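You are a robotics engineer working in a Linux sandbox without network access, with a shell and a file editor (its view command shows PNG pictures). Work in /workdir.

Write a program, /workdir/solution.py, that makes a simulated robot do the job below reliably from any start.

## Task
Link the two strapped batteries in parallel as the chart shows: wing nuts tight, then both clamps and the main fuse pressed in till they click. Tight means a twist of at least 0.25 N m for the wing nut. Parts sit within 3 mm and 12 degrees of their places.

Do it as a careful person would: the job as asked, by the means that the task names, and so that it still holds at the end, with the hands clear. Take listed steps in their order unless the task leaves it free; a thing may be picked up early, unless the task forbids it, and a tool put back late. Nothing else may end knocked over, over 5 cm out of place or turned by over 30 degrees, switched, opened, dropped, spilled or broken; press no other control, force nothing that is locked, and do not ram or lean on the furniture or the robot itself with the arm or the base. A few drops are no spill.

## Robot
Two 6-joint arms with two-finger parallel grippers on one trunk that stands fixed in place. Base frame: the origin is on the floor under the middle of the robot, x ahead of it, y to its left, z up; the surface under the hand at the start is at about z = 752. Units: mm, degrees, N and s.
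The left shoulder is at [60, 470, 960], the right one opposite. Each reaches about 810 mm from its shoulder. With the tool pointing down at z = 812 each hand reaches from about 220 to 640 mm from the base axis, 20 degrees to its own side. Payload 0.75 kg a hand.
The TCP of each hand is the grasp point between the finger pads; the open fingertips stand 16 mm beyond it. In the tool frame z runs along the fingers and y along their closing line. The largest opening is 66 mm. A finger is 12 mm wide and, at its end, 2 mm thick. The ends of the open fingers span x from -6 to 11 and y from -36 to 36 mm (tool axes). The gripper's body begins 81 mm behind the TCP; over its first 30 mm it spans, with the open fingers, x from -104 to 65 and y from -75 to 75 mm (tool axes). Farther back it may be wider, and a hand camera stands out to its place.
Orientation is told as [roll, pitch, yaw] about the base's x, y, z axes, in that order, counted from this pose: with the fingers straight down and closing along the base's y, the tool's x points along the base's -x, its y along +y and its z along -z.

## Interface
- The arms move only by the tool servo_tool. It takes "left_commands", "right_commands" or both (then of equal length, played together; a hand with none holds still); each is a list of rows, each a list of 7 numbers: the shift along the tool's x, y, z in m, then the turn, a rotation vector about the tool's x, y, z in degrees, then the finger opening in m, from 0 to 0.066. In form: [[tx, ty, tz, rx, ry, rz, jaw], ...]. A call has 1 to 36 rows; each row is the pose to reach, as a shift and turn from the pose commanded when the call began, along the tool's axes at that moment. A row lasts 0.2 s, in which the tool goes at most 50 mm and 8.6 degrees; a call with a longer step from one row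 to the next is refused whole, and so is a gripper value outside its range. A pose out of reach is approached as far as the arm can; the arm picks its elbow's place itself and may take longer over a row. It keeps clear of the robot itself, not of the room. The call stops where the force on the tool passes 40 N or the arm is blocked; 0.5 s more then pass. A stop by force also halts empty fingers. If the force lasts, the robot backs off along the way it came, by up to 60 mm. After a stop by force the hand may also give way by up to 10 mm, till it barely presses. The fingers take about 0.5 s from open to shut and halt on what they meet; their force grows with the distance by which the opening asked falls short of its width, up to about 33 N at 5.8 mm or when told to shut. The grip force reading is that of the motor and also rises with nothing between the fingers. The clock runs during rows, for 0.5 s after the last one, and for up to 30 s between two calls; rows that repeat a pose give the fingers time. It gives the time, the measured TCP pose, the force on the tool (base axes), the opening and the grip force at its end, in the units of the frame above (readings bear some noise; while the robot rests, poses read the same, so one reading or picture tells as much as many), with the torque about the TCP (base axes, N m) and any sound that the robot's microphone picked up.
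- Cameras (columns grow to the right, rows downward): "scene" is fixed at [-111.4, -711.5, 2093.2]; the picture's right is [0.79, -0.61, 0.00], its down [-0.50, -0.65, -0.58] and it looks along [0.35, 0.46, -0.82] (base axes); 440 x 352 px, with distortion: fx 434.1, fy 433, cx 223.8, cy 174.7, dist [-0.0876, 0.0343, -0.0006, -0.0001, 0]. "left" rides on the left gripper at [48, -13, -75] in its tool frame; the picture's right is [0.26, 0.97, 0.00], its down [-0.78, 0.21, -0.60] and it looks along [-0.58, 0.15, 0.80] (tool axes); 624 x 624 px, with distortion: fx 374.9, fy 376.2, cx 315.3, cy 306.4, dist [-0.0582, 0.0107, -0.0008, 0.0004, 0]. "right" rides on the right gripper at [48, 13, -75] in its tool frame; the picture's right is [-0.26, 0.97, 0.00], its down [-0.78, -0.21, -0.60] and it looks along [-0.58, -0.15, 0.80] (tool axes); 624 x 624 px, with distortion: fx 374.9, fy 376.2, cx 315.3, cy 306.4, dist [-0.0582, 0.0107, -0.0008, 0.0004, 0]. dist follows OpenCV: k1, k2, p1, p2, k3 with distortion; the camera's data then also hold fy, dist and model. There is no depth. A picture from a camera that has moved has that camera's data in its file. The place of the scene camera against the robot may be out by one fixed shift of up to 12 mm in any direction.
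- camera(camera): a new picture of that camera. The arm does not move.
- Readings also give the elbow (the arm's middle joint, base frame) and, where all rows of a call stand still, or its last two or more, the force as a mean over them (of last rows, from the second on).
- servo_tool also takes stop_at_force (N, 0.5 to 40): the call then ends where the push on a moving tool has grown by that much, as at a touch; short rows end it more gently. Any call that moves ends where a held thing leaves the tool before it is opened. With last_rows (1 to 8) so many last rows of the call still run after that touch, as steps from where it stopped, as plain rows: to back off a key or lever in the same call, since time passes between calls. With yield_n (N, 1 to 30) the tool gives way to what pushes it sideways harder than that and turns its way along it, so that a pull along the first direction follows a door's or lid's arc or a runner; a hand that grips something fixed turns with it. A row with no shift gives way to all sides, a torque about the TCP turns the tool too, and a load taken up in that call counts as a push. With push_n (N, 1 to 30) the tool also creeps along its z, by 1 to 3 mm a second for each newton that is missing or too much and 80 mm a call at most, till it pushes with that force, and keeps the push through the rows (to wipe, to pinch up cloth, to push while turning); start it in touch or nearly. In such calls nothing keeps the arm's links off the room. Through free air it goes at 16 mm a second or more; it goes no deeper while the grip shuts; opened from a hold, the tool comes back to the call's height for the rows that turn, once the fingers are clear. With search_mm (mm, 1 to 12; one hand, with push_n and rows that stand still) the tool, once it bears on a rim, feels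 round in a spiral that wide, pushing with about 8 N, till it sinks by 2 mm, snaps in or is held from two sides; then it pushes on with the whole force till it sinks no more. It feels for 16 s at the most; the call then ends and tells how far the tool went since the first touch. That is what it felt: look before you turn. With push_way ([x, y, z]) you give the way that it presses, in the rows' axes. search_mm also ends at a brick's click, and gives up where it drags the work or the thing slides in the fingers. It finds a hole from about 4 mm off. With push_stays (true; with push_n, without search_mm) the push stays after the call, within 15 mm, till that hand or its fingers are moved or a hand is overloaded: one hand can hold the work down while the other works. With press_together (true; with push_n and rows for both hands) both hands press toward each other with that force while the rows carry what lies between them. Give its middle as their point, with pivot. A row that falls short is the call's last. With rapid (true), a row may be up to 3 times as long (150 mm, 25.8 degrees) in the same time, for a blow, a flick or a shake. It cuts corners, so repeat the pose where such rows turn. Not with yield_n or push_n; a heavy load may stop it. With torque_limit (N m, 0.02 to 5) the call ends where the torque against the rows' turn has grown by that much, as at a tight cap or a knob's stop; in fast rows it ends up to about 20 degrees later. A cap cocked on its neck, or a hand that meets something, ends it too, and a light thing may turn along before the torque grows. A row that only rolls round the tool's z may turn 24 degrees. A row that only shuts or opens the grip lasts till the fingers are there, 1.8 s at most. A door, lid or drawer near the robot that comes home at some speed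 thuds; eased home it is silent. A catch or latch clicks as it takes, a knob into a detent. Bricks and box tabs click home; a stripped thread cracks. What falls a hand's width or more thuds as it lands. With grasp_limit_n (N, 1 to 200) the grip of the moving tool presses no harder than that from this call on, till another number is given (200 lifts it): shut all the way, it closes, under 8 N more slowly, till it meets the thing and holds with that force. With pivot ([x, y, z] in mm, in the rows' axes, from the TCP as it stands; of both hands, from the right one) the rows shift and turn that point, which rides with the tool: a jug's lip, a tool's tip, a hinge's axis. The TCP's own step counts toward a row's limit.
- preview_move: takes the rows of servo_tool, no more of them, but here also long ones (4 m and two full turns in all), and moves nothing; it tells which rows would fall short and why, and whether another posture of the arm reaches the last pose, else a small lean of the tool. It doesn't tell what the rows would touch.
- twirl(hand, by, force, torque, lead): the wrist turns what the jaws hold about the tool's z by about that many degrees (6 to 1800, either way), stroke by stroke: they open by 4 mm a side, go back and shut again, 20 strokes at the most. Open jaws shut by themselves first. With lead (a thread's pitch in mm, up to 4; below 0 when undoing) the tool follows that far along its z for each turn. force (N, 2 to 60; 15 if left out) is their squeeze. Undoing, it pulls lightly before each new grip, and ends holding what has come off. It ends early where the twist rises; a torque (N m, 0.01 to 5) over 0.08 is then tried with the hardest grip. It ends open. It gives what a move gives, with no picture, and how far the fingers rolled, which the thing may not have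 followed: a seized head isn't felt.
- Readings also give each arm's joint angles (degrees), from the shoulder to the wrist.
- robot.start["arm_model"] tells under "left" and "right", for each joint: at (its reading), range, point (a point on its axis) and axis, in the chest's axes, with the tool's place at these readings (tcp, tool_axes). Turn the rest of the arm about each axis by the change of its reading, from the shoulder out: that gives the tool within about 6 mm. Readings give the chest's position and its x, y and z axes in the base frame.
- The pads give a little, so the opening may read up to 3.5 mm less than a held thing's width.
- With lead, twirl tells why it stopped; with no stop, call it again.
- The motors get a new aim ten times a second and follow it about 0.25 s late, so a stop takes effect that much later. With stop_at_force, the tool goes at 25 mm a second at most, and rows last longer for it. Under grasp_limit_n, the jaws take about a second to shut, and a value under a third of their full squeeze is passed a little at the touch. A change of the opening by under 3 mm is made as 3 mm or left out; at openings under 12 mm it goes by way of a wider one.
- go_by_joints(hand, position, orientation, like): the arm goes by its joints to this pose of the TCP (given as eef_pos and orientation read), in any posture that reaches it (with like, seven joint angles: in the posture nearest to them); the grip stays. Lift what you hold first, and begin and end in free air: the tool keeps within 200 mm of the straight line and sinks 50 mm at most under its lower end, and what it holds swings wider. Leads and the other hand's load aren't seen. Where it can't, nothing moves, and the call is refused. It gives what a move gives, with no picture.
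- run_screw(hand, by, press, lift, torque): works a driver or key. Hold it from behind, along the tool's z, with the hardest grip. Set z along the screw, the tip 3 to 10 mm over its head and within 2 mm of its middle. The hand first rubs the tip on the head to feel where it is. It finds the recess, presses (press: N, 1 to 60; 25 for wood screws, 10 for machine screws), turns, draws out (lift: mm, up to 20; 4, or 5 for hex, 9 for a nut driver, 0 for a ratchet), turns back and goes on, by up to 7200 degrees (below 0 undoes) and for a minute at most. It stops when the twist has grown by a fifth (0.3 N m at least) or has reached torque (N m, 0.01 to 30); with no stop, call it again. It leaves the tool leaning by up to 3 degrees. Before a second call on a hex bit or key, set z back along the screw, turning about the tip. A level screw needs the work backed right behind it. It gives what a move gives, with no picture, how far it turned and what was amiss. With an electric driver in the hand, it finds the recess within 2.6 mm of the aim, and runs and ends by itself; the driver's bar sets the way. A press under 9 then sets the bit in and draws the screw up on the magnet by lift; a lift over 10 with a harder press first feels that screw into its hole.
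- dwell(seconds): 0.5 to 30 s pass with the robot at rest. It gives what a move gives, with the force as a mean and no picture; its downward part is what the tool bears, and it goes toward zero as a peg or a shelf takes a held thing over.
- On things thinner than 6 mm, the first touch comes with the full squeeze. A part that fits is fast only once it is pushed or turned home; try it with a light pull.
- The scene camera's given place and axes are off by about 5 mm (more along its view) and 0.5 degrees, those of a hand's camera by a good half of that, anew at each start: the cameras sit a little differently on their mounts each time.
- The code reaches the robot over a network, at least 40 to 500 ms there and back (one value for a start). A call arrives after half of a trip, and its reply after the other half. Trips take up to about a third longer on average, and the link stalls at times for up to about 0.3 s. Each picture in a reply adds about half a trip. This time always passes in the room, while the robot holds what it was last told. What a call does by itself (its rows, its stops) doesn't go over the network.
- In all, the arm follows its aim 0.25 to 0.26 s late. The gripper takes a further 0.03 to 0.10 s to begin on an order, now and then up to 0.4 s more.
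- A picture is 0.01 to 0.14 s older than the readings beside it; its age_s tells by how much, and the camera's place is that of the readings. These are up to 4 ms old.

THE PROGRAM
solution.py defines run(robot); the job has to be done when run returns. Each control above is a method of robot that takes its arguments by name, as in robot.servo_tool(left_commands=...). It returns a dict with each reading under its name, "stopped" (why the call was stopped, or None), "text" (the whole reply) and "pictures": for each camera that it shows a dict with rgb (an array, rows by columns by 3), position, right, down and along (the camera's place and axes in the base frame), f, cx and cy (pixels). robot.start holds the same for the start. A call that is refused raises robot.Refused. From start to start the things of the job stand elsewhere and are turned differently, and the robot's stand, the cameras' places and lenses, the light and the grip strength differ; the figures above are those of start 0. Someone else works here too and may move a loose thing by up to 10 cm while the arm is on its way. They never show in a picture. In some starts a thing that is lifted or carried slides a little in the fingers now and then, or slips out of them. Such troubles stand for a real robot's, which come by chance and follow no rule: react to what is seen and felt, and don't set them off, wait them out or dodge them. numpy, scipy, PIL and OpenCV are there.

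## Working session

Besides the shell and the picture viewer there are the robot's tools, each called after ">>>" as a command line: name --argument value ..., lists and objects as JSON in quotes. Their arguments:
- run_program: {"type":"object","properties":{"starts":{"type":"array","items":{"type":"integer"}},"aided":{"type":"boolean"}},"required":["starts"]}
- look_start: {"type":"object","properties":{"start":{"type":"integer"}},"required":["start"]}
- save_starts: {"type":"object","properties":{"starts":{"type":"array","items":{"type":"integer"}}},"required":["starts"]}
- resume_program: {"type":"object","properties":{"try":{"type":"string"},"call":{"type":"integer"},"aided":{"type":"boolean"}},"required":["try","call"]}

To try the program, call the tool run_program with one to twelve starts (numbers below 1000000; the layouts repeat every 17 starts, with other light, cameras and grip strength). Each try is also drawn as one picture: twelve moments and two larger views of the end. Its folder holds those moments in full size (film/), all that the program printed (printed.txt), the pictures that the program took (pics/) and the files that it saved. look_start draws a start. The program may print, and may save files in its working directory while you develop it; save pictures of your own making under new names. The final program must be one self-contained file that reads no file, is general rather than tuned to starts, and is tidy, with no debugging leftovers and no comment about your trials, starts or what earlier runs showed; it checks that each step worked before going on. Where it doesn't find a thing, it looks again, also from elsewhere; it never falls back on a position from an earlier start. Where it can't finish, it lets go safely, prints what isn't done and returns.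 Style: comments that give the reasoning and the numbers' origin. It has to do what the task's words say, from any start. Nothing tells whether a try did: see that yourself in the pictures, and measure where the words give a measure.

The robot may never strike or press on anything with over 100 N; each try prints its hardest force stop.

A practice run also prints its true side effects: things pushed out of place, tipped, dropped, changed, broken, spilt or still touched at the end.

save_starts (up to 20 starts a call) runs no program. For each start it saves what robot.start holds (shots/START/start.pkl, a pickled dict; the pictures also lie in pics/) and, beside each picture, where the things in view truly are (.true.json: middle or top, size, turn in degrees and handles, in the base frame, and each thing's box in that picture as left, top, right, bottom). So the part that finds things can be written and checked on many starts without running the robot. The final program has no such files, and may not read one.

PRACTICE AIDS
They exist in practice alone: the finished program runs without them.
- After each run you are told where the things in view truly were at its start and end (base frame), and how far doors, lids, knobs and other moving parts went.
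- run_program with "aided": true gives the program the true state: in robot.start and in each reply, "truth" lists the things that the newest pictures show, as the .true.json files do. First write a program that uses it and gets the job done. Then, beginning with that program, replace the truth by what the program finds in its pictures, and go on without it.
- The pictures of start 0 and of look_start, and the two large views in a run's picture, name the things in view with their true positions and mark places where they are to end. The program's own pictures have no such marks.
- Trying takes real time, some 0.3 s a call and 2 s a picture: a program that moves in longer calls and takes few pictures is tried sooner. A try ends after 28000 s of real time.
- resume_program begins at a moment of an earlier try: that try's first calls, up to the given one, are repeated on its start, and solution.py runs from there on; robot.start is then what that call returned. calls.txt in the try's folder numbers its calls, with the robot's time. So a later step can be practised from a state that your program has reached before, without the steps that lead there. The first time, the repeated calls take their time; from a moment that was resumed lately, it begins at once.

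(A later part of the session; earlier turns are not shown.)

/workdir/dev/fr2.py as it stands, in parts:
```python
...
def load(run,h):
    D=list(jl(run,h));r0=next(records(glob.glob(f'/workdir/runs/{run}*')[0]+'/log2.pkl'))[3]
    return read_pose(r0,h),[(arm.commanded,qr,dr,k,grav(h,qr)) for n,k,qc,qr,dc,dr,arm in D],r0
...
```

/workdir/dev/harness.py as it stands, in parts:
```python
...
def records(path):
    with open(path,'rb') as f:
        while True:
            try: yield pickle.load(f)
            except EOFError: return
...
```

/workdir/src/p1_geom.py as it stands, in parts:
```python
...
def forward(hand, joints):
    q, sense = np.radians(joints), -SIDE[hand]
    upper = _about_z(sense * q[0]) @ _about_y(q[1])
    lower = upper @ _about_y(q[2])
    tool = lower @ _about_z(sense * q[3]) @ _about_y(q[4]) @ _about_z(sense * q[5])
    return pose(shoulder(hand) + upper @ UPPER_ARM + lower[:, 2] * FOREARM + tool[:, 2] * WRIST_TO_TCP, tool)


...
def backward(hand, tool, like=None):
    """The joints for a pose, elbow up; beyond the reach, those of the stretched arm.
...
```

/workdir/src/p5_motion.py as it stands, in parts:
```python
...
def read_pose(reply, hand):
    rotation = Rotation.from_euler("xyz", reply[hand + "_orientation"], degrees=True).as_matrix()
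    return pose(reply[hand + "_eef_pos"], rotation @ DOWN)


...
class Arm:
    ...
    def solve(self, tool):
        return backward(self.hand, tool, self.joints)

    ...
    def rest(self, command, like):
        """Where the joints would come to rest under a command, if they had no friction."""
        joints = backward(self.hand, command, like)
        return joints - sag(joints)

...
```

```bash
cd /workdir && cat src/p5_motion.py
```

```text
# ------------------------------------------------------------------ moving the arms

class Trouble(Exception):
    """A step didn't work out."""


def read_pose(reply, hand):
    rotation = Rotation.from_euler("xyz", reply[hand + "_orientation"], degrees=True).as_matrix()
    return pose(reply[hand + "_eef_pos"], rotation @ DOWN)


def between(start, end, fraction):
    return nudged(start, fraction * change_to(start, end))


def interpolated(start, end, shift, spin):
    """Poses from after start up to end, in equal steps of at most shift mm and spin degrees."""
    change = change_to(start, end)
    count = int(np.ceil(max(1, norm(change[:3]) / shift, norm(change[3:]) / spin) - 1e-6))
    return [between(start, end, k / count) for k in range(1, count + 1)]


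# The joints are springs with dry friction. Each comes to rest short of its command by its dead band
# and sags under the weight beyond it; both were fitted to the readings of small free moves (degrees).
DEAD_BAND = np.array([0.38, 0.68, 0.34, 0.12, 0.06, 0.3])
STIFFNESS = np.array([1.4, 8.2, 8.2, 1.4, 1.4, 0.4])    # N m a degree, from pushes against fixed things
FINGERTIP = np.array([5.0, 0.0, FINGER_TIP_Z])


def sag(joints):
    q = np.radians(joints)
    upper, lower = _about_y(q[1]), _about_y(q[1] + q[2])
    hand = 0.085 * (lower @ _about_z(q[3]) @ _about_y(q[4]))[:, 2]
    fore = 0.45 * lower[0, 2] + hand[0]
    roll = np.cross(lower[:, 2], hand)[2]
    pitch = np.cross(lower @ _about_z(q[3]) @ Y, hand)[2]
    return np.array([0, -1.65 * (0.002 * (upper @ UPPER_ARM)[0] + fore), -1.6 * fore, 10 * roll, 10 * pitch, 0])


def dead_band(step):
    """After a fast step the arm's swing carries the first joint over more than half of its dead band."""
    return DEAD_BAND * np.r_[1 - 0.3 * min(abs(step[0]), 2), np.ones(5)]


def by_wrist(hand, tool, joints, point, place):
    """The pose that brings a point of the tool to a place with the two shoulder joints at rest.
    They have the widest dead bands, so small or quick moves are best made without them."""
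    level = tool[:3, 1]

    def miss(q):
        moved = forward(hand, np.r_[joints[:2], q])
        return np.r_[at(moved, point) - place, 100 * moved[:3, 0] @ level]
    joints = backward(hand, tool, joints)
    q = joints[2:].copy()
    for _ in range(5):
        now = miss(q)
        slope = np.array([miss(q + step) - now for step in 0.01 * np.eye(4)]).T / 0.01
        q -= np.linalg.solve(slope.T @ slope + 1e-3 * np.eye(4), slope.T @ now)
    return forward(hand, np.r_[joints[:2], q])


# One row: the pose that is wanted (true), the pose that is commanded for it, and the opening.
Row = namedtuple("Row", "aim command jaw")


class Rig:
    """The robot with its latest readings and its calibration."""

    def __init__(self, robot):
        self.robot = robot
        self.reply = robot.start
        self.snaps = self.pops = 0       # how often something has been heard to snap in, and to come off
        self.calibration = Calibration({
            hand: inv(read_pose(robot.start, hand)) @ camera_pose(robot.start["pictures"][hand]) for hand in HANDS})
        self.left, self.right = Arm(self, "left"), Arm(self, "right")

    def call(self, name, **arguments):
        try:
            self.reply = getattr(self.robot, name)(**arguments)
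        except self.robot.Refused as refusal:
            raise Trouble(f"the robot refused a move: {refusal}") from refusal
        self.listen(self.reply)
        return self.reply

    def listen(self, reply):
        sounds = [line for line in reply["text"].splitlines() if "heard" in line]
        self.snaps += any("snap" in line or "click" in line for line in sounds)
        self.pops += any("pop" in line for line in sounds)

    def play(self, paths, free=True, **options):
        """Sends {arm: rows} in calls of up to 36 rows. Gives why it stopped, or None.
        A free move touches nothing, so that its miss tells where the command really is."""
        length = max(len(rows) for rows in paths.values())
        paths = {arm: rows + rows[-1:] * (length - len(rows)) for arm, rows in paths.items()}
        before = {arm: arm.solve(arm.read) for arm in paths}
        for first in range(0, length, 36):
            parts = {arm: rows[first:first + 36] for arm, rows in paths.items()}
            commands = {arm.hand + "_commands": [arm.numbers(row) for row in rows] for arm, rows in parts.items()}
            stopped = self.call("servo_tool", **commands, **options)["stopped"]
            lost = [arm for arm in paths if stopped or f"{arm.hand} hand out of reach" in self.reply["text"]]
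            for arm, rows in parts.items():
                arm.aim, arm.commanded, arm.jaw = rows[-1]
            if lost:
                break
        for arm, rows in paths.items():
            if arm in lost:
                arm.lose_track()
            elif free and arm.force[2] < 7:             # friction alone reads up to 5 N upward
                arm.keep_track(before[arm], rows[:first + 36])
        return stopped


class Arm:
    """One arm. Poses are true ones (calibrated), apart from read and commanded, which are the motors'."""

    def __init__(self, rig, hand):
        self.rig, self.hand, self.side = rig, hand, SIDE[hand]
        self.jaw = min(self.opening, 66.0)
        self.lose_track()
        self.commanded[:3, :3] = DOWN           # the arms begin with the fingers told to point straight down

    @property
    def read(self):
        return read_pose(self.rig.reply, self.hand)

    @property
    def joints(self):
        return np.delete(np.array(self.rig.reply[self.hand + "_joint angles"], float), 2)

    @property
    def opening(self):
        return self.rig.reply[self.hand + "_gripper_width"]

    @property
    def force(self):
        return np.array(self.rig.reply[self.hand + "_contact_force"], float)

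    @property
    def torque(self):
        return np.array(self.rig.reply[self.hand + "_ft_torque"], float)

    @property
    def tool(self):
        return self.rig.calibration.true_tool(self.hand, self.read, self.joints)

    @property
    def last(self):
        return Row(self.aim, self.commanded, self.jaw)

    def solve(self, tool):
        return backward(self.hand, tool, self.joints)

    def look(self):
        # The soft arm swings on after a move, and a picture is older than the pose that comes with it.
        self.rig.call("dwell", seconds=0.5)
        reply = self.rig.robot.camera(camera=self.hand)
        self.rig.listen(reply)
        return View(reply["pictures"][self.hand], self.rig.calibration, self.hand, self.joints, self.opening)

    def numbers(self, row):
        step = inv(self.commanded) @ row.command
        return [float(v) for v in (*step[:3, 3] / 1000, *turn_of(step[:3, :3]), np.clip(row.jaw, 0, 66) / 1000)]

    def rest(self, command, like):
        """Where the joints would come to rest under a command, if they had no friction."""
        joints = backward(self.hand, command, like)
        return joints - sag(joints)

    def lose_track(self):
        """Rows count from the commanded pose, which no reading gives; after a stop it has to be guessed."""
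        joints = self.solve(self.read)
        self.aim, self.commanded, self.doubt = self.tool, forward(self.hand, joints + sag(joints)), 1.0

    def keep_track(self, joints, rows):
        """Corrects the guess of the commanded pose by how far the joints ended from where they should."""
        for row in rows:
            rest = self.rest(row.command, joints)
            band = dead_band(rest - joints)
            joints = np.clip(joints, rest - band, rest + band)
        miss = np.clip(joints - backward(self.hand, self.read, joints), -3 * self.doubt, 3 * self.doubt)
        command = backward(self.hand, self.commanded, joints)
        self.commanded = (forward(self.hand, command - self.doubt * miss) @ inv(forward(self.hand, command))
                          @ self.commanded)
        self.doubt = max(0.4, 0.75 * self.doubt)

    def rows(self, targets, jaw=None, speed=36.0, spin=7.5):
        """Rows from the present aim through these poses, of about speed mm and spin degrees each, led by
        the joints' sag and friction."""
        rows, last = [], self.last
        jaw = last.jaw if jaw is None else jaw
        joints = self.solve(self.read)
        lead = np.clip((self.rest(last.command, joints) - joints) / DEAD_BAND, -1, 1)
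        for target in targets:
            for aim in interpolated(last.aim, target, speed, spin):
                step = backward(self.hand, self.rig.calibration.read_tool(self.hand, aim, joints), joints) - joints
                # A step of under 0.1 degrees is lost in the scatter of the friction: the lead changes gradually.
                joints, lead = joints + step, np.clip(lead + step / 0.05, -1, 1)
                command = forward(self.hand, joints + sag(joints) + lead * dead_band(step))
                rows += [Row(aim, part, jaw) for part in interpolated(last.command, command, 49.0, 8.4)]
                last = rows[-1]
        return rows

    def go(self, *targets, jaw=None, speed=36.0, spin=7.5, **options):
        return self.rig.play({self: self.rows(targets, jaw, speed, spin)}, **options)

    def settle(self, target, point=FINGERTIP, tolerance=0.7, tries=3):
        """Corrects what is left of the miss of a point of the tool after a free move to the target."""
        place = at(target, point)
        for _ in range(tries):
            miss = norm(place - at(self.tool, point))
            if miss < tolerance:
                break
            self.go(target if miss > 3.5 else by_wrist(self.hand, self.tool, self.joints, point, place))
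        self.aim = shifted(self.tool, place - at(self.tool, point))

    def grip(self, jaw, **options):
        return self.rig.play({self: [self.last._replace(jaw=jaw)]}, free=False, **options)

    def roll(self, base, start, end, jaw, step=23.5, **options):
        """Turns the last joint alone, between two angles that count from a row."""
        spins = [upright(0 * Z, angle) for angle in np.linspace(start, end, int(abs(end - start) / step) + 2)[1:]]
        rows = [Row(base.aim @ spin, base.command @ spin, jaw) for spin in spins]
        return self.rig.play({self: rows}, free=False, **options)

    def resist_creep(self, row, joints, angle):
        """A rolling wrist shakes the shoulder and the elbow through their dead bands, by up to 8 mm at the
        hand. Leads a row (now rolled by an angle) twice as far against their drift from these joints."""
        drift = (self.solve(self.read) - joints) * [0, 1, 1, 0, 0, 0]
        command = backward(self.hand, row.command, joints)
        lead = forward(self.hand, command - 2 * np.clip(drift, -0.8, 0.8)) @ inv(forward(self.hand, command))
        row, spin = row._replace(command=lead @ row.command), upright(0 * Z, angle)
        self.rig.play({self: [Row(row.aim @ spin, row.command @ spin, self.jaw)]}, free=False)
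        return row

    def press(self, force, along=-Z, **options):
        """Presses for two seconds and keeps the pressure."""
        self.rig.play({self: [self.last] * 10}, free=False, push_n=force,
                      push_way=[float(v) for v in along @ self.commanded[:3, :3]], **options)
        self.lose_track()

    def ease(self, axes=(1, 1, 1)):
        """Takes the pressure off along these axes. After a press the command lies centimetres from the hand,
        which would spring there as the fingers open; how far follows from the force and the joints' stiffness."""
        for _ in range(6):
            force, joints = self.force * axes, self.solve(self.read)
            if norm(force) < 3:
                break
            tips = np.array([forward(self.hand, joints + step)[:3, 3] for step in np.r_[np.eye(6), np.zeros((1, 6))]])
            levers = tips[:6] - tips[6]                                     # mm a degree
            shift = (np.degrees(levers) @ force / 1000 / STIFFNESS) @ levers
            # A hand that can't turn is stiffer than this, so each step goes only part of the way.
            eased = shifted(self.commanded, 0.6 * shift / max(1, norm(shift) / 25))
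            self.rig.play({self: [Row(self.aim, eased, self.jaw)]}, free=False)
            note(".", "ease", force, shift, self.force, self.tool[:3, 3])
        self.lose_track()
```

```bash
cd /workdir && cat src/p8_nuts.py
```

```text
# ------------------------------------------------------------------ the wing nuts
# A nut rests 11 mm over the washer on the stud's tip and seats 6.5 turns (8 mm) lower. From there its
# twist grows by 0.024 N m a degree, so the 0.25 N m that are asked take 11 degrees.
# Angles of the wings and of the hand count clockwise, the way that tightens, from the shoulder's direction.

NUT_REST, NUT_SEAT = 11.0, 2.8
NUT_GRIP, NUT_PAD = Z * 19.5, np.array([3.5, 0.0, 10.0])        # the pads cover the wings' ends
NUT_JAW = NUT.width + NUT.play
FORK_JAW, FORK_ENTRY, FORK_ROLL = 26.0, 150.0, 103.0            # half a turn and 26 degrees of play
STROKE_JAW, STROKE_CORNER = 36.0, np.array([-2.0, 0.0, FINGER_TIP_Z])
STROKE_VIEW = (1, -24, 18, 40)                                  # as stroke_pose takes it
WRENCH_TILT = 55.0
TWIST = 0.45        # N m as read: the 0.25 that are asked, 0.12 for the wrist's friction, and a margin


def rolled(tool, angle):
    return tool @ upright(0 * Z, angle)


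def wing_angle(arm, nut, least):
    return (bearing(arm, nut[:3, 3]) - heading(nut[:3, 0]) - least) % 180 + least


class Nuts(Links):
    def nut_hold(self, arm, found, place):
        """The hold on a nut's wing tips that suits both where it lies and the stud."""
        over = at(self.bank, place + Z * 17) + NUT_GRIP

        def hold(yaw, tilt):
            tool = aimed(NUT_GRIP, yaw, tilt, 0, NUT_PAD)
            poses = [found @ tool] + [aimed(over, bearing(arm, over) + swing, tilt, 0, NUT_PAD) for swing in (15, -15)]
            return Hold(tool, sum(self.strain(arm, one) for one in poses) + (tilt / 100) ** 2)
        return easiest(hold(yaw, tilt) for yaw in (90, -90) for tilt in range(0, 58, 3))

    def any_hold(self, arm, found):
        """The easiest hold on an upright nut, by its wing tips or across its hub."""
        tools = [aimed(NUT_GRIP, yaw, tilt, 0, NUT_PAD) for yaw in (90, -90) for tilt in range(-30, 51, 10)]
        tools += [aimed(Z * 7, yaw, tilt, 0, PAD) for yaw in (0, 180) for tilt in range(-10, 31, 10)]
        return easiest(Hold(tool, self.strain(arm, found @ tool) + (1 + tool[2, 2]) / 3) for tool in tools)

    def fallen_hold(self, arm, found, overhead=None):
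        """The hold on a fallen nut's wing tips. One that leans far over from the wings' side is best: the
        hand can then swing to the other side, by up to 50 or 32 degrees, and so stand the nut up."""
        slope = np.degrees(np.arcsin(found[2, 0]))

        def hold(side, tilt):
            tool = low_hold(self.ground(at(found, Z * 17)), heading(found[:3, 0]) + 90 * side, tilt,
                            -0.4 * slope * side, NUT_JAW)
            up = found[:3, 2] @ tool[:3, :3]
            needed = np.degrees(np.arctan2(-up[0], -up[2]))
            return Hold(inv(found) @ tool, self.low_strain(arm, tool, NUT_JAW, overhead) + 50 * (abs(slope) > 28)
                        + max(needed - 50, -32 - needed, 0) / 25 + (tilt / 150) ** 2)
        return easiest(hold(side, tilt) for side in (1, -1) for tilt in range(-36, 51, 6))

    def lying_nut(self, arm, point):
        """Looks closely at a place. Gives the best fit of a nut there, however it lies, and the picture."""
        self.travel(arm, self.viewing(arm, point, 60), 66)
        view = self.look(arm)
        fits = [fit._replace(pose=rested(fit.pose, part.rest)) for part in LYING_NUTS for fit in view.scan(
            part, self.ground(point)[2], lambda points: norm((points - point)[:, :2], axis=1) < 26)]
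        fits = [fit for fit in fits if not self.fitted(NUT, fit.pose)]
        best = max(fits, key=lambda fit: fit.share * fit.count ** 0.25, default=Match(pose(point), None, 0.0, 0.0))
        note("lying", point, round(best.share, 2), int(best.count), round(angle_between(best.pose[:3, 2], Z)), at(best.pose, NUT_MIDDLE))
        return best, view

    def turn_nut(self, arm, found, hold, place):
        """Takes a nut and sets it down in the open, as nearly upright as the hand can turn it.
        Gives its pose then, or None if it wasn't taken."""
        self.travel(arm, self.within_reach(arm, backed_off(found @ hold, 60)), NUT_JAW)
        held = self.take(arm, NUT, found, hold)
        if held is None:
            return None
        # Let go at a slant, a nut falls onto its base; it would topple from 44 degrees on.
        rests = [(pose(Z * HUB_RADIUS * np.sin(np.radians(slant)), turn(X * slant)), (slant / 24) ** 2)
                 for slant in (0, 12, 24, 32)] + [(ON_SIDE, 5), (ON_TIPS, 6)]
        options = [(self.strain(arm, upright(spot, yaw) @ rest @ inv(held)) + cost, upright(spot, yaw), rest)
                   for spot in self.free_spots(arm) for yaw in range(0, 360, 30) for rest, cost in rests]
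        _, spot, rest = min(sorted(options, key=lambda one: one[0])[:40], key=lambda one: one[0] + (
            self.nut_hold(arm, one[1], place) if one[2][2, 2] > 0.5 else self.fallen_hold(arm, one[1] @ one[2])).strain)
        note("lay out", _, spot[:3, 3], heading(spot[:3, 0]), turn_of(rest[:3, :3]), len(options))
        self.set_down(arm, NUT, held, spot @ rest)
        return spot @ rest

    def lay_out_nut(self, arm, place):
        """Finds a nut that has fallen over or lies awkwardly, and sets it down anew till it can go to a stud.
        Gives its pose then. One that leans on something fits poorly, and is just taken into the open."""
        specks = [speck for table in (True, False) for speck in self.overhead(arm, table).specks()]
        looks, failed = [], False
        for _, point in sorted(specks, key=lambda speck: -speck[0])[:5]:
            if not any(fit.share > 0.55 for fit, _ in looks):
                looks.append(self.lying_nut(arm, point))
        for _ in range(7 if looks else 0):
            fit, view = max(looks, key=lambda look: look[0].share)
            found, stands = fit.pose, fit.pose[2, 2] > 0.9
            if fit.share < 0.36:
                break
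            if stands and fit.share > 0.55 and self.nut_hold(arm, found, place).strain < EASY:
                return found
            overhead = self.overhead(arm, not self.up_top(found[:3, 3]), [view])
            hold = self.any_hold(arm, found) if stands else self.fallen_hold(arm, found, overhead)
            if failed or fit.share < 0.55 or hold.strain > AWKWARD / 2:
                laid = self.move_clear(arm, NUT, found, NUT_MIDDLE, 15, overhead)
            else:
                laid = self.turn_nut(arm, found, hold.tool, place)
            if laid is None and failed:
                break
            failed, looks = laid is None, [self.lying_nut(arm, at(found if laid is None else laid, NUT_MIDDLE))]
        raise Trouble("no wing nut was found that can be picked up")

    def fetch_nut(self, arm, place):
        found = None
        for _ in range(3):
            held = self.try_fetch(arm, NUT, lambda found: self.nut_hold(arm, found, place), (EASY,), found)
            if held is not None:
                return held
            found = self.lay_out_nut(arm, place)
        raise Trouble("no wing nut was picked up")

    def start_nut(self, arm, place):
        """Fetches a nut, feels it onto a stud and gives it the first turn under a light press."""
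        held = self.fetch_nut(arm, place)
        # The hand starts 15 degrees short of facing outward, to end as far beyond it.
        yaw = bearing(arm, at(self.bank, place)) + 15 + 90 * np.sign(held[1, 0])
        goal = upright(at(self.bank, place), yaw)
        self.carry(arm, held, shifted(goal, Z * 30))
        held, _ = self.lower_onto(arm, NUT, held, goal, lambda view: upright(at(self.near(view, place), place), yaw),
                                  STUD_HEIGHT, NUT_REST + 1.2)
        note("engage from a", wing_angle(arm, arm.tool @ held, 0))
        pressed, centre = shifted(arm.tool, -Z * 2), at(arm.tool, held[:3, 3])
        arm.go(*[turned_about(pressed, centre, -Z * angle) for angle in range(0, 31, 5)], free=False)
        arm.ease()
        nut = levelled(arm.tool @ held)
        self.let_go(arm, NUT.play, 20)
        return nut

    def see_nut(self, view, nut, doubt=1.0):
        """The pose of a nut on a stud, turned any way and near where it last was."""
        guesses = [upright(nut[:3, 3], yaw) for yaw in range(0, 180, 15)]
        fit = view.find(NUT.shape, guesses, spread(doubt, doubt, doubt, 1, 1, 5), 1)
        note("." if fit.share > 0.6 and doubt == 1 else "nut", round(fit.share, 2), int(fit.count), fit.pose[:3, 3] - nut[:3, 3], "h", at(inv(self.bank), fit.pose[:3, 3])[2], "a", wing_angle(getattr(self, view.hand), fit.pose, 0), "true", truth_a(getattr(self, view.hand), fit.pose))
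        if fit.share < 0.4:
            raise Trouble("a wing nut is no longer on its stud")
        return levelled(fit.pose)

    # -------------------------------------------------------------- near studs

    def enter_fork(self, arm, nut):
        """Lowers the open fingers on both sides of a nut, till their tips are midway between the top of the
        lug's sleeve and that of the seated wings. Gives the roll at which they stand between the wings."""
        def fork(height):
            tip = np.r_[nut[:2, 3], washer + height]
            options = (aimed(tip, bearing(arm, tip), tilt, 0, Z * FINGER_TIP_Z) for tilt in range(0, 31, 2))
            return next(tool for tool in options if stretch(arm.hand, tool) < EASY_STRETCH - 5)
        washer, place = self.bank[2, 3], stud(arm, -1)
        self.move(arm, fork(48), jaw=NUT_JAW, speed=20)
        view = self.look(arm)
        nut, washer = self.see_nut(view, nut, 2.0), at(self.near(view, place), place)[2]
        self.move(arm, fork(48), fork(19), speed=8)
        arm.settle(fork(19), Z * FINGER_TIP_Z)
        note("fork", change_to(fork(19), arm.tool))
        return wing_angle(arm, nut, FORK_ENTRY - FORK_ROLL) - FORK_ENTRY

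    def fork_down(self, arm, nut):
        """Runs a nut down and tightens it with the wrist's roll: the half-open fingers stand between the
        wings like a fork, and open to roll back."""
        for _ in range(3):
            start = self.enter_fork(arm, nut)
            entry, joints, tight = arm.last, arm.solve(arm.read), False
            arm.roll(entry, 0, start, NUT_JAW)
            for _ in range(16):
                base = arm.resist_creep(entry, joints, start)
                arm.grip(FORK_JAW)
                if arm.roll(base, start, FORK_ROLL, FORK_JAW, torque_limit=0.35):
                    note("stopped", _, arm.joints, arm.torque, arm.opening)
                    tight = self.tighten(arm)
                    break
                arm.grip(NUT_JAW)
                start = -FORK_ROLL
                arm.roll(base, FORK_ROLL, start, NUT_JAW)
            arm.grip(NUT_JAW)
            self.rise(arm, 30)
            if tight:
                return True
        return False

    def tighten(self, arm):
        """Rolls the fork on in small steps, from where it is free of the wings, till it bears the twist.
        A jolt can end a fast roll too, but the readings at rest don't show jolts."""
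        base = arm.last
        arm.roll(base, 0, -30, FORK_JAW)
        twists = []
        for angle in range(-24, 61, 6):
            if arm.roll(base, angle - 6, angle, FORK_JAW):
                return False
            twists.append(arm.torque[2])
            if twists[-1] - max(twists[0], 0) > TWIST:
                break
        note("tighten", angle, np.array(twists), arm.joints, arm.force, arm.opening)
        arm.roll(base, angle, angle - 25, FORK_JAW)
        return twists[-1] - max(twists[0], 0) > TWIST

    # -------------------------------------------------------------- far studs
    # They are only reached with the hand tilted far out, where it can't roll round the stud. There the
    # left finger pokes a wing outward and the right one sweeps the next across, a quarter turn each.

    def stroke_pose(self, arm, nut, finger, out, left, up):
        """The tool with the outer corner of one finger (1 left, -1 right) at a place beside the nut.
        Sideways it swings about the shoulder, so that only the first joint moves."""
        centre = nut[:3, 3]
        yaw, distance = bearing(arm, centre), norm((centre - shoulder(arm.hand))[:2])
        # The least tilt from 45 degrees on with which the end of a poke is well in reach.
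        end = np.r_[centre[:2], self.bank[2, 3] + 20] + way(yaw) * 14
        tilt = next((tilt for tilt in range(45, 55)
                     if stretch(arm.hand, aimed(end, yaw, tilt, 0, STROKE_CORNER)) < 586), 55)
        tool = aimed(centre + way(yaw) * out + Z * up, yaw, tilt, 0, STROKE_CORNER)
        swing = np.degrees((left - finger * STROKE_JAW / 2) / (distance + out))
        return turned_about(tool, shoulder(arm.hand), Z * swing)

    def stroke(self, arm, nut, last, close):
        """Plays the stroke that suits the wings' angle. Gives its name."""
        # In a quick sideways move the soft first joint trails by this much.
        lag = 17 * (norm((nut[:3, 3] - shoulder(arm.hand))[:2]) / 660) ** 2
        angle = wing_angle(arm, nut, 48)
        if angle < 143:
            name, entry = "poke", (1, -20, 11.5, 17)
            path = (1, -13, 11.5, 13), (1, -3, 11.5, 13), (1, 14, 9 - 0.55 * lag, 13)
        else:
            name, entry = "sweep", (-1, 12 if angle < 190 else -9, -24, 15)
            path = ((-1, entry[1], -11, 15), (-1, -13, lag - 1, 15), (-1, -13, lag + 8, 15), (-1, -12, lag + 8, 15),
                    (-1, -4, 12 + 0.6 * lag, 15), (-1, -19, 12, 17), (1, -21, 11.5, 17), (1, -20, 11.5, 17))
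        if last in (name, None) or angle > 190:
            entry = self.stroke_pose(arm, nut, *entry)
            above = self.within_reach(arm, shifted(entry, Z * 22))
            self.rise(arm, above[2, 3] - arm.tool[2, 3])
            self.move(arm, above, entry, jaw=STROKE_JAW, speed=12)
        # The arm is stiff outward: a poke that meets a seated nut has to stop at the touch.
        options = {"free": False, "stop_at_force": 22} if name == "poke" and close else {"free": name == "sweep"}
        arm.go(*[self.stroke_pose(arm, nut, *point) for point in path], speed=9, **options)
        return name

    def wrench_pose(self, arm, nut, angle, limits):
        """The tool across the wings, turned by an angle: by a swing as far as the reach allows, then by
        a roll, which turns the line of the fingers by 0.8 of itself."""
        swing = np.clip(angle, *limits)
        yaw = bearing(arm, nut[:3, 3]) - swing
        tool = rolled(aimed(0 * Z, yaw, WRENCH_TILT), (angle - swing) / 0.8)
        return shifted(tool, at(nut, NUT_GRIP) + 5 * way(yaw) - at(tool, NUT_PAD))

    def wrench(self, arm, nut):
        """Shuts the fingers on the wings and swings the hand on. With the wings at 88 to 165 degrees to the
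        hand, friction on their ends or the squeeze on their faces gives 0.5 N m or more. Beyond a swing of
        27 degrees a finger would stand on the lug's barrel. Gives the twist that the nut bore."""
        def fits(swing):
            tool = self.wrench_pose(arm, nut, swing, (-90, 90))
            return stretch(arm.hand, tool) < 590 and self.gap(tool) > 4
        limits = [sense * next((swing for swing in range(15, 27, 2) if not fits(sense * (swing + 2))), 27)
                  for sense in (-1, 1)]
        least, most = limits[0] - 16, limits[1] + 32
        angle = wing_angle(arm, nut, least + 82)
        start = np.clip(np.clip(angle - 120, limits[0], limits[1] - 20), angle - 160, angle - 92)
        start = np.clip(start, least, most)
        end = min(start + np.clip(angle - start - 75, 10, 30), most)
        note("wrench", limits, "a", angle, "from", start, "to", end)
        entry = self.wrench_pose(arm, nut, start, limits)
        above = self.within_reach(arm, shifted(entry, Z * 25))
        self.rise(arm, above[2, 3] - arm.tool[2, 3])
        self.move(arm, above, jaw=NUT_JAW + 4, speed=20)
        self.move(arm, entry, speed=8)
        arm.settle(entry, NUT_PAD, 1.5, 2)
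        arm.grip(0)
        note("shut", arm.opening, change_to(entry, arm.tool), arm.force, arm.torque)
        arm.go(*[self.wrench_pose(arm, nut, step, limits) for step in np.linspace(start, end, 8)], spin=4, free=False)
        note("swung", arm.opening, change_to(arm.aim, arm.tool), arm.force, arm.torque)
        twist = arm.torque[2] + np.cross(arm.tool[:3, 3] - nut[:3, 3], arm.force)[2] / 1000
        arm.grip(NUT_JAW - 2)
        self.rise(arm, 25)
        self.move(arm, self.stroke_pose(arm, nut, *STROKE_VIEW), speed=20)
        return twist

    def stroke_down(self, arm, nut):
        """Runs a nut down stroke by stroke, and wrenches it where a stroke falls short. It is tight when
        it has borne the twist, or has been wrenched on by 12 degrees from where it bore half of that."""
        def turned():
            nonlocal nut
            before, nut = nut, self.see_nut(self.look(arm), nut)
            return (heading(before[:3, 0]) - heading(nut[:3, 0]) + 35) % 180 - 35
        self.move(arm, self.stroke_pose(arm, nut, *STROKE_VIEW), speed=15)
        nut = self.see_nut(self.look(arm), nut, 2.0)
        last, total, gains = None, 0, []
        for _ in range(60):
            last = self.stroke(arm, nut, last, self.retry or total > 1700)
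            gain = turned()
            note(last if gain < 9 else '.', last, gain, total, wing_angle(arm, nut, 0))
            if gain > 8:
                total, gains = total + gain, []
                continue
            twist, gain = self.wrench(arm, nut), turned()
            note("gain", gain, twist)
            last, total, gains = None, total + gain, gains + [gain] if twist > TWIST / 2 else []
            if twist > TWIST and gain > -5 or sum(gains[1:]) > 12:
                return True
        return False

    def nut_on(self, arm, place):
        """The pose of the nut on a stud, at any height of its thread, or None."""
        self.travel(arm, self.viewing(arm, at(self.bank, place + Z * 12), 50), 66)
        view = self.look(arm)
        guesses = [upright(at(self.bank, place + Z * height), yaw) for height in (4, 10) for yaw in range(0, 180, 15)]
        fit = view.find(NUT.shape, guesses, spread(1.5, 1.5, 2.5, 1, 1, 5), 1)
        height = at(inv(self.near(view, place)), fit.pose[:3, 3])[2]
        note("nut on", fit.share, fit.count, height, wing_angle(arm, fit.pose, 0), truth_a(arm, fit.pose))
        return (levelled(fit.pose), height) if fit.share > 0.5 else (None, None)

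    def fit_nut(self, arm, end):
        place = stud(arm, end)
        nut = self.nut_on(arm, place)[0] if self.retry else None
        if nut is None:
            nut = self.start_nut(arm, place)
        tight = self.stroke_down(arm, nut) if end > 0 else self.fork_down(arm, nut)
        self.rise(arm, 15)
        nut, height = self.nut_on(arm, place)
        if not tight or nut is None or height > (NUT_REST + NUT_SEAT) / 2:
            raise Trouble("the wing nut did not run down tight")
        self.occupy(place, WING_TIP, NUT_SEAT + WING_TOP)
        self.park(arm)
```

```bash
cd /workdir && python - <<'E'
import sys; sys.path.insert(0,'dev')
from ed import *
E
cat dev/ed.py; cat dev/use.sh; cat dev/harness.py; cat dev/t61.py; ls runs/056_start223 | head; cat runs/056_start223/printed.txt; grep -n "stopped\|force" runs/056_start223/calls.txt | head -5; sed -n 200,206p runs/056_start223/calls.txt | cut -c1-250
```

```text
import glob
def _p(f): return glob.glob('/workdir/src/'+f+'*')[0]
def sub(f,a,b,n=1):
    p=_p(f);s=open(p).read();assert s.count(a)>=1,(f,a[:80]);open(p,'w').write(s.replace(a,b) if n==0 else s.replace(a,b,n))
def cut(f,a,b,new):
    p=_p(f);s=open(p).read();i=s.index(a);j=s.index(b,i) if b else len(s);open(p,'w').write(s[:i]+new+s[j:])
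#!/bin/bash
# use.sh EXP [RUN CALL]
R=None; [ -n "$2" ] && R="'$(basename $(ls -d /workdir/runs/$2*))'"
cat > /workdir/solution.py <<F
import sys; sys.path.insert(0,'/workdir/dev')
from harness import *
$(cat /workdir/dev/$1.py)
def run(robot): launch(robot,main,$R,${3:-0})
F
import builtins,time,traceback,copyreg,io
from lib import *
import lib
class Proxy:
    def __init__(s,robot,n):
        s.strict=False;s._r=robot;s.n=n;s.start=robot.start;s.Refused=robot.Refused;s.log=[];s.job=None;s.truth=robot.start.get('truth');s.rec('start',None,robot.start)
    def rec(s,name,args,rep):
        r={k:v for k,v in rep.items() if k!='pictures'}
        r['pictures']={c:{k:v for k,v in p.items() if k!='rgb'} for c,p in rep.get('pictures',{}).items()}
        for c,p in rep.get('pictures',{}).items(): cv2.imwrite(f'im_{s.n:03d}_{c}.png',p['rgb'][...,::-1])
        s.log.append((s.n,name,args,r));s.truth=rep.get('truth') or s.truth
        with open('log2.pkl','ab') as f: pickle.dump(s.log[-1],f)
    def save(s):
        if s.job is None: return
        class Pk(pickle.Pickler):
            def persistent_id(p,o):
                if o is s: return 'robot'
                if isinstance(o,Picture) or (isinstance(o,np.ndarray) and o.size>50000): return 'none'
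        with open('states.pkl','ab') as f:
            b=io.BytesIO();Pk(b).dump(s.job);pickle.dump((s.n,b.getvalue()),f)
    def __getattr__(s,name):
        def f(**a):
            s.save()
            try: rep=getattr(s._r,name)(**a)
            except s.Refused as e: print('REFUSED',name,e);raise
            s.n+=1;s.rec(name,a,rep)
            extra=[l for l in rep['text'].split('\n') if not l.startswith(('left_','right_','time','chest','left joints','right joints','taken','stops so far'))]
            if extra: print('  <',name,' | '.join(extra))
            if s.strict and name=='servo_tool' and (rep.get('stopped') and not ('stop_at_force' in a or 'torque_limit' in a or 'search_mm' in a) or 'out of reach' in rep['text']): raise RuntimeError('strict')
            return rep
        return f
    def things(s,name): return [t for t in s.truth if t['name']==name]
def records(path):
    with open(path,'rb') as f:
        while True:
            try: yield pickle.load(f)
            except EOFError: return
def loadstate(run,call,robot=None):
    class Up(pickle.Unpickler):
        def persistent_load(p,i): return robot if i=='robot' else None
    return Up(io.BytesIO([b for n,b in records(run+'/states.pkl') if n==call][-1])).load()
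def launch(robot,main,run=None,call=0):
    out=open('out.txt','w');P=builtins.print;t0=time.time()
    r=Proxy(robot,call)
    def pr(*a,**k): P(f'[{r.n} t{r.job.rig.reply["time"] if r.job else 0:.0f}]',*a,file=out,flush=True)
    builtins.print=pr
    try:
        r.job=loadstate('/workdir/runs/'+run,call,r) if run else Job(r)
        r.job.__class__=Job
        main(r.job,r)
    except Exception: P(traceback.format_exc(),file=out,flush=True);P('EXCEPTION')
    finally: r.save();pr('real',round(time.time()-t0));builtins.print=P
def views(run,calls=None):
    """rebuild Views of a run from its saved states"""
    run=sorted(glob.glob(f'/workdir/runs/{run}*'))[0];St=dict(records(run+'/states.pkl'))
    class Up(pickle.Unpickler):
        def persistent_load(p,i): return None
    for n,name,a,r in records(run+'/log2.pkl'):
        if name=='camera' and a['camera']!='scene' and (calls is None or n in calls):
            job=Up(io.BytesIO(St[n-1])).load();h=a['camera'];arm=getattr(job.rig,h)
            v=View({**r['pictures'][h],'rgb':cv2.imread(f'{run}/im_{n:03d}_{h}.png')[...,::-1]},job.rig.calibration,h,arm.joints,arm.opening)
            v.n=n;v.job=job;v.truth=r.get('truth');v.opening=arm.opening;yield v
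from harness import *
for run in sorted(glob.glob(f'/workdir/runs/{sys.argv[1]}*')):
    R=[x for x in records(run+'/log2.pkl')];out=[]
    for h in('right','left'):
        I=[i for i,(n,name,a,r) in enumerate(R) if a and 'torque_limit' in a and h+'_commands' in a]
        if not I: continue
        P=np.array([R[i][3][h+'_eef_pos'] for i in range(I[0]-3,I[-1]+1) if h+'_eef_pos' in R[i][3]])
        z=P[:,2]-P[0,2];d=norm(P[:,:2]-P[0,:2],axis=1)
        out.append(f'{h[0]} x{P[0,0]:.0f} n{len(I)} z1 {z[3]:.1f} zmid {z[len(z)//2]:.1f} zend {z[-1]:.1f} zmin {z.min():.1f} side {d.max():.0f}')
    print(run[-3:],' | '.join(out))
calls.txt
film
film.png
pics
printed.txt
solution.py
Trouble with the nut on the right + stud: the robot refused a move: row 1 steps farther than a row can; nothing moved.
Trouble with the fuse: the fuse was not seen in its clips.
All done.
200 337.9 s servo_tool
201 339.4 s servo_tool
202 340.8 s dwell
203 341.2 s camera
204 348.1 s servo_tool
205 349.3 s servo_tool
206 350.6 s dwell
```

```bash
cd /workdir && cat src/p9_job.py
```

```text
# ------------------------------------------------------------------ the clamps, the fuse, the whole job

CLAMP_GRIP, CLAMP_PAD = Z * 17.0, np.array([4.0, 0.0, 10.0])
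FUSE_PAD = np.array([4.0, 0.0, 11.0])
FUSE_HOME = pose(Z * (CLIP_FLOOR + FUSE_RADIUS), turn(Z * 90))      # in the holder's frame
PUSHES = (16, 23, 30, 30)                                           # N; the task gives up to 30 for push fits


class Job(Nuts):
    fuse_spot = None

    def snap_in(self, arm, part, held, goal, locate, rim, rest):
        """Lowers a held part onto its seat and presses harder and harder till it is heard to snap in."""
        def push(force):
            # A hand that is led straight down pushes outward as well, as its joints give.
            arm.ease((1, 1, 0))
            arm.press(force, unit(-Z - 0.15 * way(bearing(arm, goal[:3, 3]))))
            note("press", force, arm.force, arm.tool[:3, 3], arm.opening)
        snaps = self.rig.snaps
        for _ in range(2):
            held, goal = self.lower_onto(arm, part, held, goal, locate, rim, rest)
            for force in PUSHES:
                if self.rig.snaps == snaps:
                    push(force)
            if self.rig.snaps > snaps:
                self.snapped[part.name] = self.rig.pops
                push(PUSHES[1])                                     # the snap may come 3 mm short of home
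                arm.ease()
                return goal
            arm.ease()
        raise Trouble(f"the {part.name} did not click")

    def clicked(self, part):
        """Whether a part was heard to snap in, and nothing to come off since."""
        return self.snapped.get(part.name) == self.rig.pops

    def seated(self, arm, part, goal):
        """Whether the camera sees a part at its seat."""
        fit = self.look(arm).find(part.shape, [goal], spread(2, 2, 2, 3, 3, 6))
        note("seated", part.name, fit.share, change_to(goal, fit.pose))
        off = fit.pose[:3, 3] - goal[:3, 3]
        return self.clicked(part) and fit.share > 0.45 and norm(off) < 6 and off[2] < 2.7

    def left_at(self, arm, part, goal, turns):
        """The pose of a part that an earlier attempt has left on its seat or on the rim over it, or None."""
        if not self.retry:
            return None
        self.travel(arm, self.viewing(arm, goal[:3, 3] + Z * 15, 70), 66)
        guesses = [shifted(turned_about(goal, goal[:3, 3], Z * yaw), Z * height)
                   for height in (2, 9, 16) for yaw in turns]
        fit = self.look(arm).find(part.shape, guesses, spread(3, 3, 3, 5, 5, 7), 2)
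        note("left at", part.name, fit.share, fit.count, change_to(goal, fit.pose))
        return rested(fit.pose, part.rest) if fit.share > 0.48 and fit.count > 30 else None

    def fit_clamp(self, arm, colour, end):
        """Presses a clamp on while still holding it: its cable is twisted and would cock a loose one."""
        clamp, place = CLAMPS[colour], np.array([end * POST_X, arm.side * TERMINAL_Y, 0.0])
        yaw = 90 * arm.side                                         # the short cable leaves toward its own side
        goal = upright(at(self.bank, place), yaw)

        def choose(found):
            def hold(yaw, tilt):
                tool = aimed(CLAMP_GRIP, yaw, tilt, 0, CLAMP_PAD)
                strain = self.strain(arm, found @ tool) + self.strain(arm, shifted(goal, Z * 25) @ tool)
                return Hold(tool, strain + (tilt / 60) ** 2 + ((yaw - 180) / 60) ** 2)
            return easiest(hold(yaw, tilt) for yaw in range(150, 211, 15) for tilt in range(0, 50, 3))
        found = self.left_at(arm, clamp, goal, range(-60, 61, 15))
        if found is None or not self.clicked(clamp) or found[2, 3] > goal[2, 3] + 6:
            held = self.fetch(arm, clamp, choose, found)
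            over = self.within_reach(arm, shifted(goal, Z * 45) @ inv(held))
            self.move(arm, self.within_reach(arm, shifted(arm.aim, Z * (over[2, 3] - arm.aim[2, 3]))), over, speed=20)
            goal = self.snap_in(arm, clamp, held, goal, lambda view: upright(at(self.near(view, place), place), yaw),
                                POST_HEIGHT, 9)
            self.let_go(arm, height=25, drawing=0)                  # the sleeve stands behind one finger
            if not self.seated(arm, clamp, shifted(goal, Z * 3)):
                raise Trouble(f"the {clamp.name} was not seen on its post")
        self.occupy(place, CAP_RADIUS, CAP_HEIGHT)
        self.park(arm)

    def fuse_hold(self, arm, found, goal, leans):
        """The hold across the fuse's middle. Being round, it may be taken and laid down with the hand leaning."""
        def hold(yaw, tilt, aside):
            tool = aimed(0 * Z, yaw, tilt, aside, FUSE_PAD)
            laid = self.fuse_goal(arm, inv(tool), goal, leans, found)[0]
            return Hold(tool, self.strain(arm, found @ tool) + laid + (tilt / 80) ** 2 + (aside / 12) ** 2)
        best = min(((yaw, tilt, 0) for yaw in (0, 180) for tilt in range(0, 31, 5)), key=lambda one: hold(*one).strain)
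        return easiest(hold(yaw, best[1], aside) for yaw in (0, 180) for aside in (0, -8, 8))

    def fuse_goal(self, arm, held, goal, leans, start):
        """The turn of the fuse, end for end and about its axis, at which the arm lays it most easily,
        with the strain then."""
        def strain(turned):
            tool = shifted(turned, Z * 15) @ inv(held)
            return (self.strain(arm, tool) + (tool[2, 1] / 1.05) ** 2
                    + (angle_between(start[:3, 0], turned[:3, 0]) / 240) ** 2)
        options = [goal @ pose(0 * Z, turn(Z * end) @ turn(X * lean)) for end in (0, 180) for lean in leans]
        return min(((strain(turned), turned) for turned in options), key=lambda one: one[0])

    def pass_fuse(self):
        """The fuse lies out of the right arm's reach, so the left one lays it on the flat of a battery.
        This is done early: once the black clamp is on, its cable may arch over the fuse's rest."""
        arm, leans = self.left, (-8, 0, 8)
        spot = self.bank @ upright((-92, -48 * np.sign(self.bank[1, 3]), FUSE_RADIUS - 2), 90)
        held = self.try_fetch(arm, FUSE, lambda found: self.fuse_hold(arm, found, spot, leans), (AWKWARD, AWKWARD))
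        if held is not None:
            self.set_down(arm, FUSE, held, self.fuse_goal(arm, held, spot, leans, arm.tool @ held)[1])
            self.fuse_spot = spot
        self.park(arm)

    def find_holder(self, arm):
        for found in self.sightings(arm, HOLDER, lambda found: Hold(None, 0), (EASY, EASY)):
            self.travel(arm, self.within_reach(arm, aimed(at(found, Z * 90), bearing(arm, found[:3, 3]), 25)))
            found = self.find_again(arm, HOLDER, found)
            if found is not None:
                return found
        raise Trouble("the fuse holder was not found")

    def fit_fuse(self):
        arm, leans = self.right, range(-40, 41, 5)
        holder = self.find_holder(arm)

        def choose(found):
            return self.fuse_hold(arm, found, holder @ FUSE_HOME, leans)
        found = self.left_at(arm, FUSE, holder @ FUSE_HOME, range(-30, 31, 15))
        if found is not None and self.clicked(FUSE) and found[2, 3] < (holder @ FUSE_HOME)[2, 3] + 3:
            return self.park(arm)
        held = self.try_fetch(arm, FUSE, choose, (AWKWARD,), self.fuse_spot if found is None else found)
        if held is None:
            self.park(arm)
            self.pass_fuse()
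            held = self.fetch(arm, FUSE, choose, self.fuse_spot)
        seat = inv(holder) @ self.fuse_goal(arm, held, holder @ FUSE_HOME, leans, arm.tool @ held)[1]
        note("seat", turn_of(seat[:3, :3] @ FUSE_HOME[:3, :3].T))

        def locate(view):
            fit = view.find(HOLDER.shape, [holder], spread(2.5, 2.5, 2.5, 0.5, 0.5, 1.5))
            note("holder", fit.share, fit.count, change_to(holder, fit.pose))
            return (fit.pose if fit.share > 0.4 else holder) @ seat
        self.carry(arm, held, shifted(holder @ seat, Z * 45))
        goal = self.snap_in(arm, FUSE, held, holder @ seat, locate, 13, 9)
        self.let_go(arm, 7, 30)
        if not self.seated(arm, FUSE, goal):
            raise Trouble("the fuse was not seen in its clips")
        self.park(arm)

    def clear(self):
        """Frees both hands and takes them out of the way."""
        for arm in (self.left, self.right):
            for free in (self.put_back, self.park, self.unwind):
                try:
                    if arm in self.sources or norm(change_to(arm.tool, self.park_pose(arm))) > 40:
                        free(arm)
                except Trouble as trouble:
                    print(f"The {arm.hand} hand is not clear yet: {trouble}.")

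    def stand_back(self):
        """Leaves the hands 200 mm over the work and beside it, with their cameras on it."""
        for arm, yaw in ((self.left, -45), (self.right, 25)):
            self.travel(arm, self.within_reach(arm, aimed(at(self.bank, (-150, 240 * arm.side, 200)), yaw, 5)), 66)

    def steps(self):
        left, right = self.left, self.right
        return [("finding the batteries", self.calibrate),
                ("the red link", self.fit_link, right, left, RED, -1),
                ("the black link", self.fit_link, left, right, DARK, 1),
                ("the nut on the right - stud", self.fit_nut, right, 1),
                ("the nut on the right + stud", self.fit_nut, right, -1),
                ("the nut on the left - stud", self.fit_nut, left, 1),
                ("the nut on the left + stud", self.fit_nut, left, -1),
                ("the red clamp", self.fit_clamp, right, RED, -1),
                ("laying out the fuse", self.pass_fuse),
                ("the black clamp", self.fit_clamp, left, DARK, 1),
                ("the fuse", self.fit_fuse),
                ("standing back", self.stand_back)]

    def attempt(self, name, step, *arguments):
        """Does a step, beginning again from what it finds if something goes wrong. Tells whether it is done."""
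        for attempt in range(5):
            self.retry = attempt > 0
            try:
                note("==", name)
                step(*arguments)
                return True
            except (Trouble, ValueError, np.linalg.LinAlgError) as trouble:     # the latter two from a hopeless fit
                print(f"Trouble with {name}: {trouble}.")
                self.clear()
        return False


def run(robot):
    job = Job(robot)
    undone = [step[0] for step in dropwhile(lambda step: job.attempt(*step), job.steps())]
    print("Not done: " + "; ".join(undone) + "." if undone else "All done.")
```

```bash
cd /workdir/dev && cat > t71.py <<'E'
from harness import *
np.set_printoptions(precision=2,suppress=True,linewidth=200)
class Up(pickle.Unpickler):
    def persistent_load(p,i): return None
rows=[]
for run in sorted(glob.glob(f'/workdir/runs/{sys.argv[1]}*')):
    R=[x for x in records(run+'/log2.pkl')];St=dict(records(run+'/states.pkl'))
    for h in('right','left'):
        I=[i for i,(n,name,a,r) in enumerate(R) if a and 'torque_limit' in a and h+'_commands' in a]
        if not I: continue
        i0=I[0]-int(sys.argv[2]) if len(sys.argv)>2 else I[0]-3
        job=Up(io.BytesIO(St[R[i0][0]])).load();arm=getattr(job.rig,h)
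        j0=arm.solve(arm.read);e=arm.rest(arm.commanded,j0)-j0
        def J(i): return backward(h,read_pose(R[i][3],h),j0)
        seq=[J(i-1)-j0 for i in I[1:9]]
        zs=[R[i-1][3][h+'_eef_pos'][2]-R[i0][3][h+'_eef_pos'][2] for i in I[1:9]]
        zeq=forward(h,j0+e*[1,1,1,1,1,0])[2,3]-forward(h,j0)[2,3]
        print(run[-3:],h[0],'e',e[:3],'zeq %.1f'%zeq,'J2',np.array(seq)[[0,1,3,-1],1],'J3',np.array(seq)[[0,1,3,-1],2],'z',np.array(zs)[[0,1,3,-1]].round(1))
E
python t71.py 055
```

```text
200 r e [-0.35  0.6   0.38] zeq -6.9 J2 [0.28 0.37 0.41 0.49] J3 [0.25 0.25 0.34 0.32] z [-3.6 -4.3 -5.1 -5.7]
200 l e [-0.23  0.6   0.3 ] zeq -6.0 J2 [0.07 0.22 0.35 0.36] J3 [0.28 0.24 0.13 0.25] z [-1.9 -2.9 -3.2 -4. ]
201 r e [-0.23  0.57 -0.2 ] zeq -4.4 J2 [0.1  0.05 0.22 0.29] J3 [ 0.18  0.08 -0.22  0.17] z [-1.8 -0.8 -1.  -3.5]
201 l e [ 0.21  0.39 -0.46] zeq -0.2 J2 [0.04 0.03 0.1  0.13] J3 [-0.5  -0.54 -0.68 -0.69] z [2.3 2.6 2.8 2.6]
202 r e [0.22 0.47 0.56] zeq -7.4 J2 [0.17 0.19 0.22 0.31] J3 [0.5  0.67 0.76 0.48] z [-4.2 -5.3 -6.1 -5.4]
202 l e [ 0.25  0.47 -0.27] zeq -2.2 J2 [0.11 0.14 0.12 0.23] J3 [-0.32 -0.31 -0.17 -0.34] z [ 0.8  0.5  0.  -0.1]
203 r e [-0.29  0.6   0.38] zeq -6.3 J2 [0.06 0.14 0.17 0.23] J3 [0.32 0.35 0.43 0.44] z [-2.1 -2.8 -3.4 -3.9]
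203 l e [ 0.22 -0.52 -0.39] zeq 6.1 J2 [-0.16 -0.27 -0.43 -0.59] J3 [-0.23 -0.33 -0.42 -0.41] z [2.4 3.8 5.5 6.8]
204 r e [0.26 0.38 0.28] zeq -4.7 J2 [0.12 0.09 0.11 0.23] J3 [0.23 0.27 0.31 0.27] z [-2.2 -2.2 -2.5 -3.3]
204 l e [-0.27  0.29 -0.41] zeq 0.2 J2 [-0.03  0.01  0.02  0.01] J3 [-0.41 -0.54 -0.62 -0.72] z [2.3 2.7 3.  3.5]
205 r e [-0.27  0.47 -0.31] zeq -2.3 J2 [0.11 0.06 0.12 0.2 ] J3 [-0.37 -0.2  -0.36 -0.28] z [ 1.   0.5  0.8 -0.2]
205 l e [ 0.36  0.49 -0.2 ] zeq -2.8 J2 [0.18 0.19 0.24 0.33] J3 [-0.18 -0.15 -0.15 -0.18] z [-0.5 -0.7 -1.1 -1.7]
206 r e [ 0.25  0.49 -0.36] zeq -1.6 J2 [0.18 0.21 0.23 0.25] J3 [-0.34 -0.49 -0.46 -0.48] z [0.5 1.  0.8 0.8]
206 l e [0.14 0.68 0.35] zeq -8.2 J2 [0.26 0.28 0.42 0.43] J3 [ 0.59  0.36 -0.14  0.06] z [-5.5 -4.5 -3.1 -4.3]
207 r e [ 0.3   0.51 -0.43] zeq -1.4 J2 [0.12 0.13 0.2  0.25] J3 [-0.33 -0.38 -0.53 -0.53] z [0.8 1.  1.2 0.8]
207 l e [0.1  0.23 0.2 ] zeq -3.2 J2 [0.01 0.04 0.13 0.22] J3 [ 0.05  0.08 -0.18 -0.09] z [-0.4 -0.8 -0.3 -1.5]
208 r e [ 0.31  0.61 -0.18] zeq -4.8 J2 [0.22 0.22 0.34 0.33] J3 [-0.28 -0.26 -0.35 -0.34] z [-0.6 -0.7 -1.4 -1.3]
208 l e [-0.18  0.56 -0.41] zeq -2.2 J2 [0.12 0.09 0.21 0.21] J3 [-0.32 -0.24 -0.45 -0.43] z [0.7 0.5 0.7 0.6]
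209 r e [-0.27  0.64 -0.46] zeq -3.1 J2 [0.57 0.5  0.61 0.67] J3 [-1.15 -0.98 -1.18 -0.98] z [ 1.1  0.8  0.9 -0.7]
209 l e [ 0.13  0.64 -0.43] zeq -2.1 J2 [0.12 0.09 0.14 0.21] J3 [-0.45 -0.39 -0.42 -0.47] z [1.4 1.3 1.2 1. ]
210 r e [-0.34  0.53 -0.42] zeq -2.4 J2 [0.14 0.19 0.21 0.4 ] J3 [-0.37 -0.45 -0.39 -0.53] z [ 0.7  0.7  0.2 -0.7]
210 l e [ 0.16 -0.58  0.28] zeq 2.3 J2 [-0.29 -0.34 -0.5  -0.65] J3 [0.34 0.4  0.45 0.45] z [0.2 0.2 1.  2. ]
211 r e [ 0.24  0.52 -0.28] zeq -3.1 J2 [0.27 0.36 0.48 0.5 ] J3 [-0.35 -0.47 -0.73 -0.4 ] z [-0.5 -0.7 -0.4 -2.3]
211 l e [0.   0.66 0.32] zeq -5.9 J2 [0.12 0.22 0.27 0.28] J3 [0.48 0.45 0.56 0.53] z [-3.1 -3.7 -4.5 -4.4]
```

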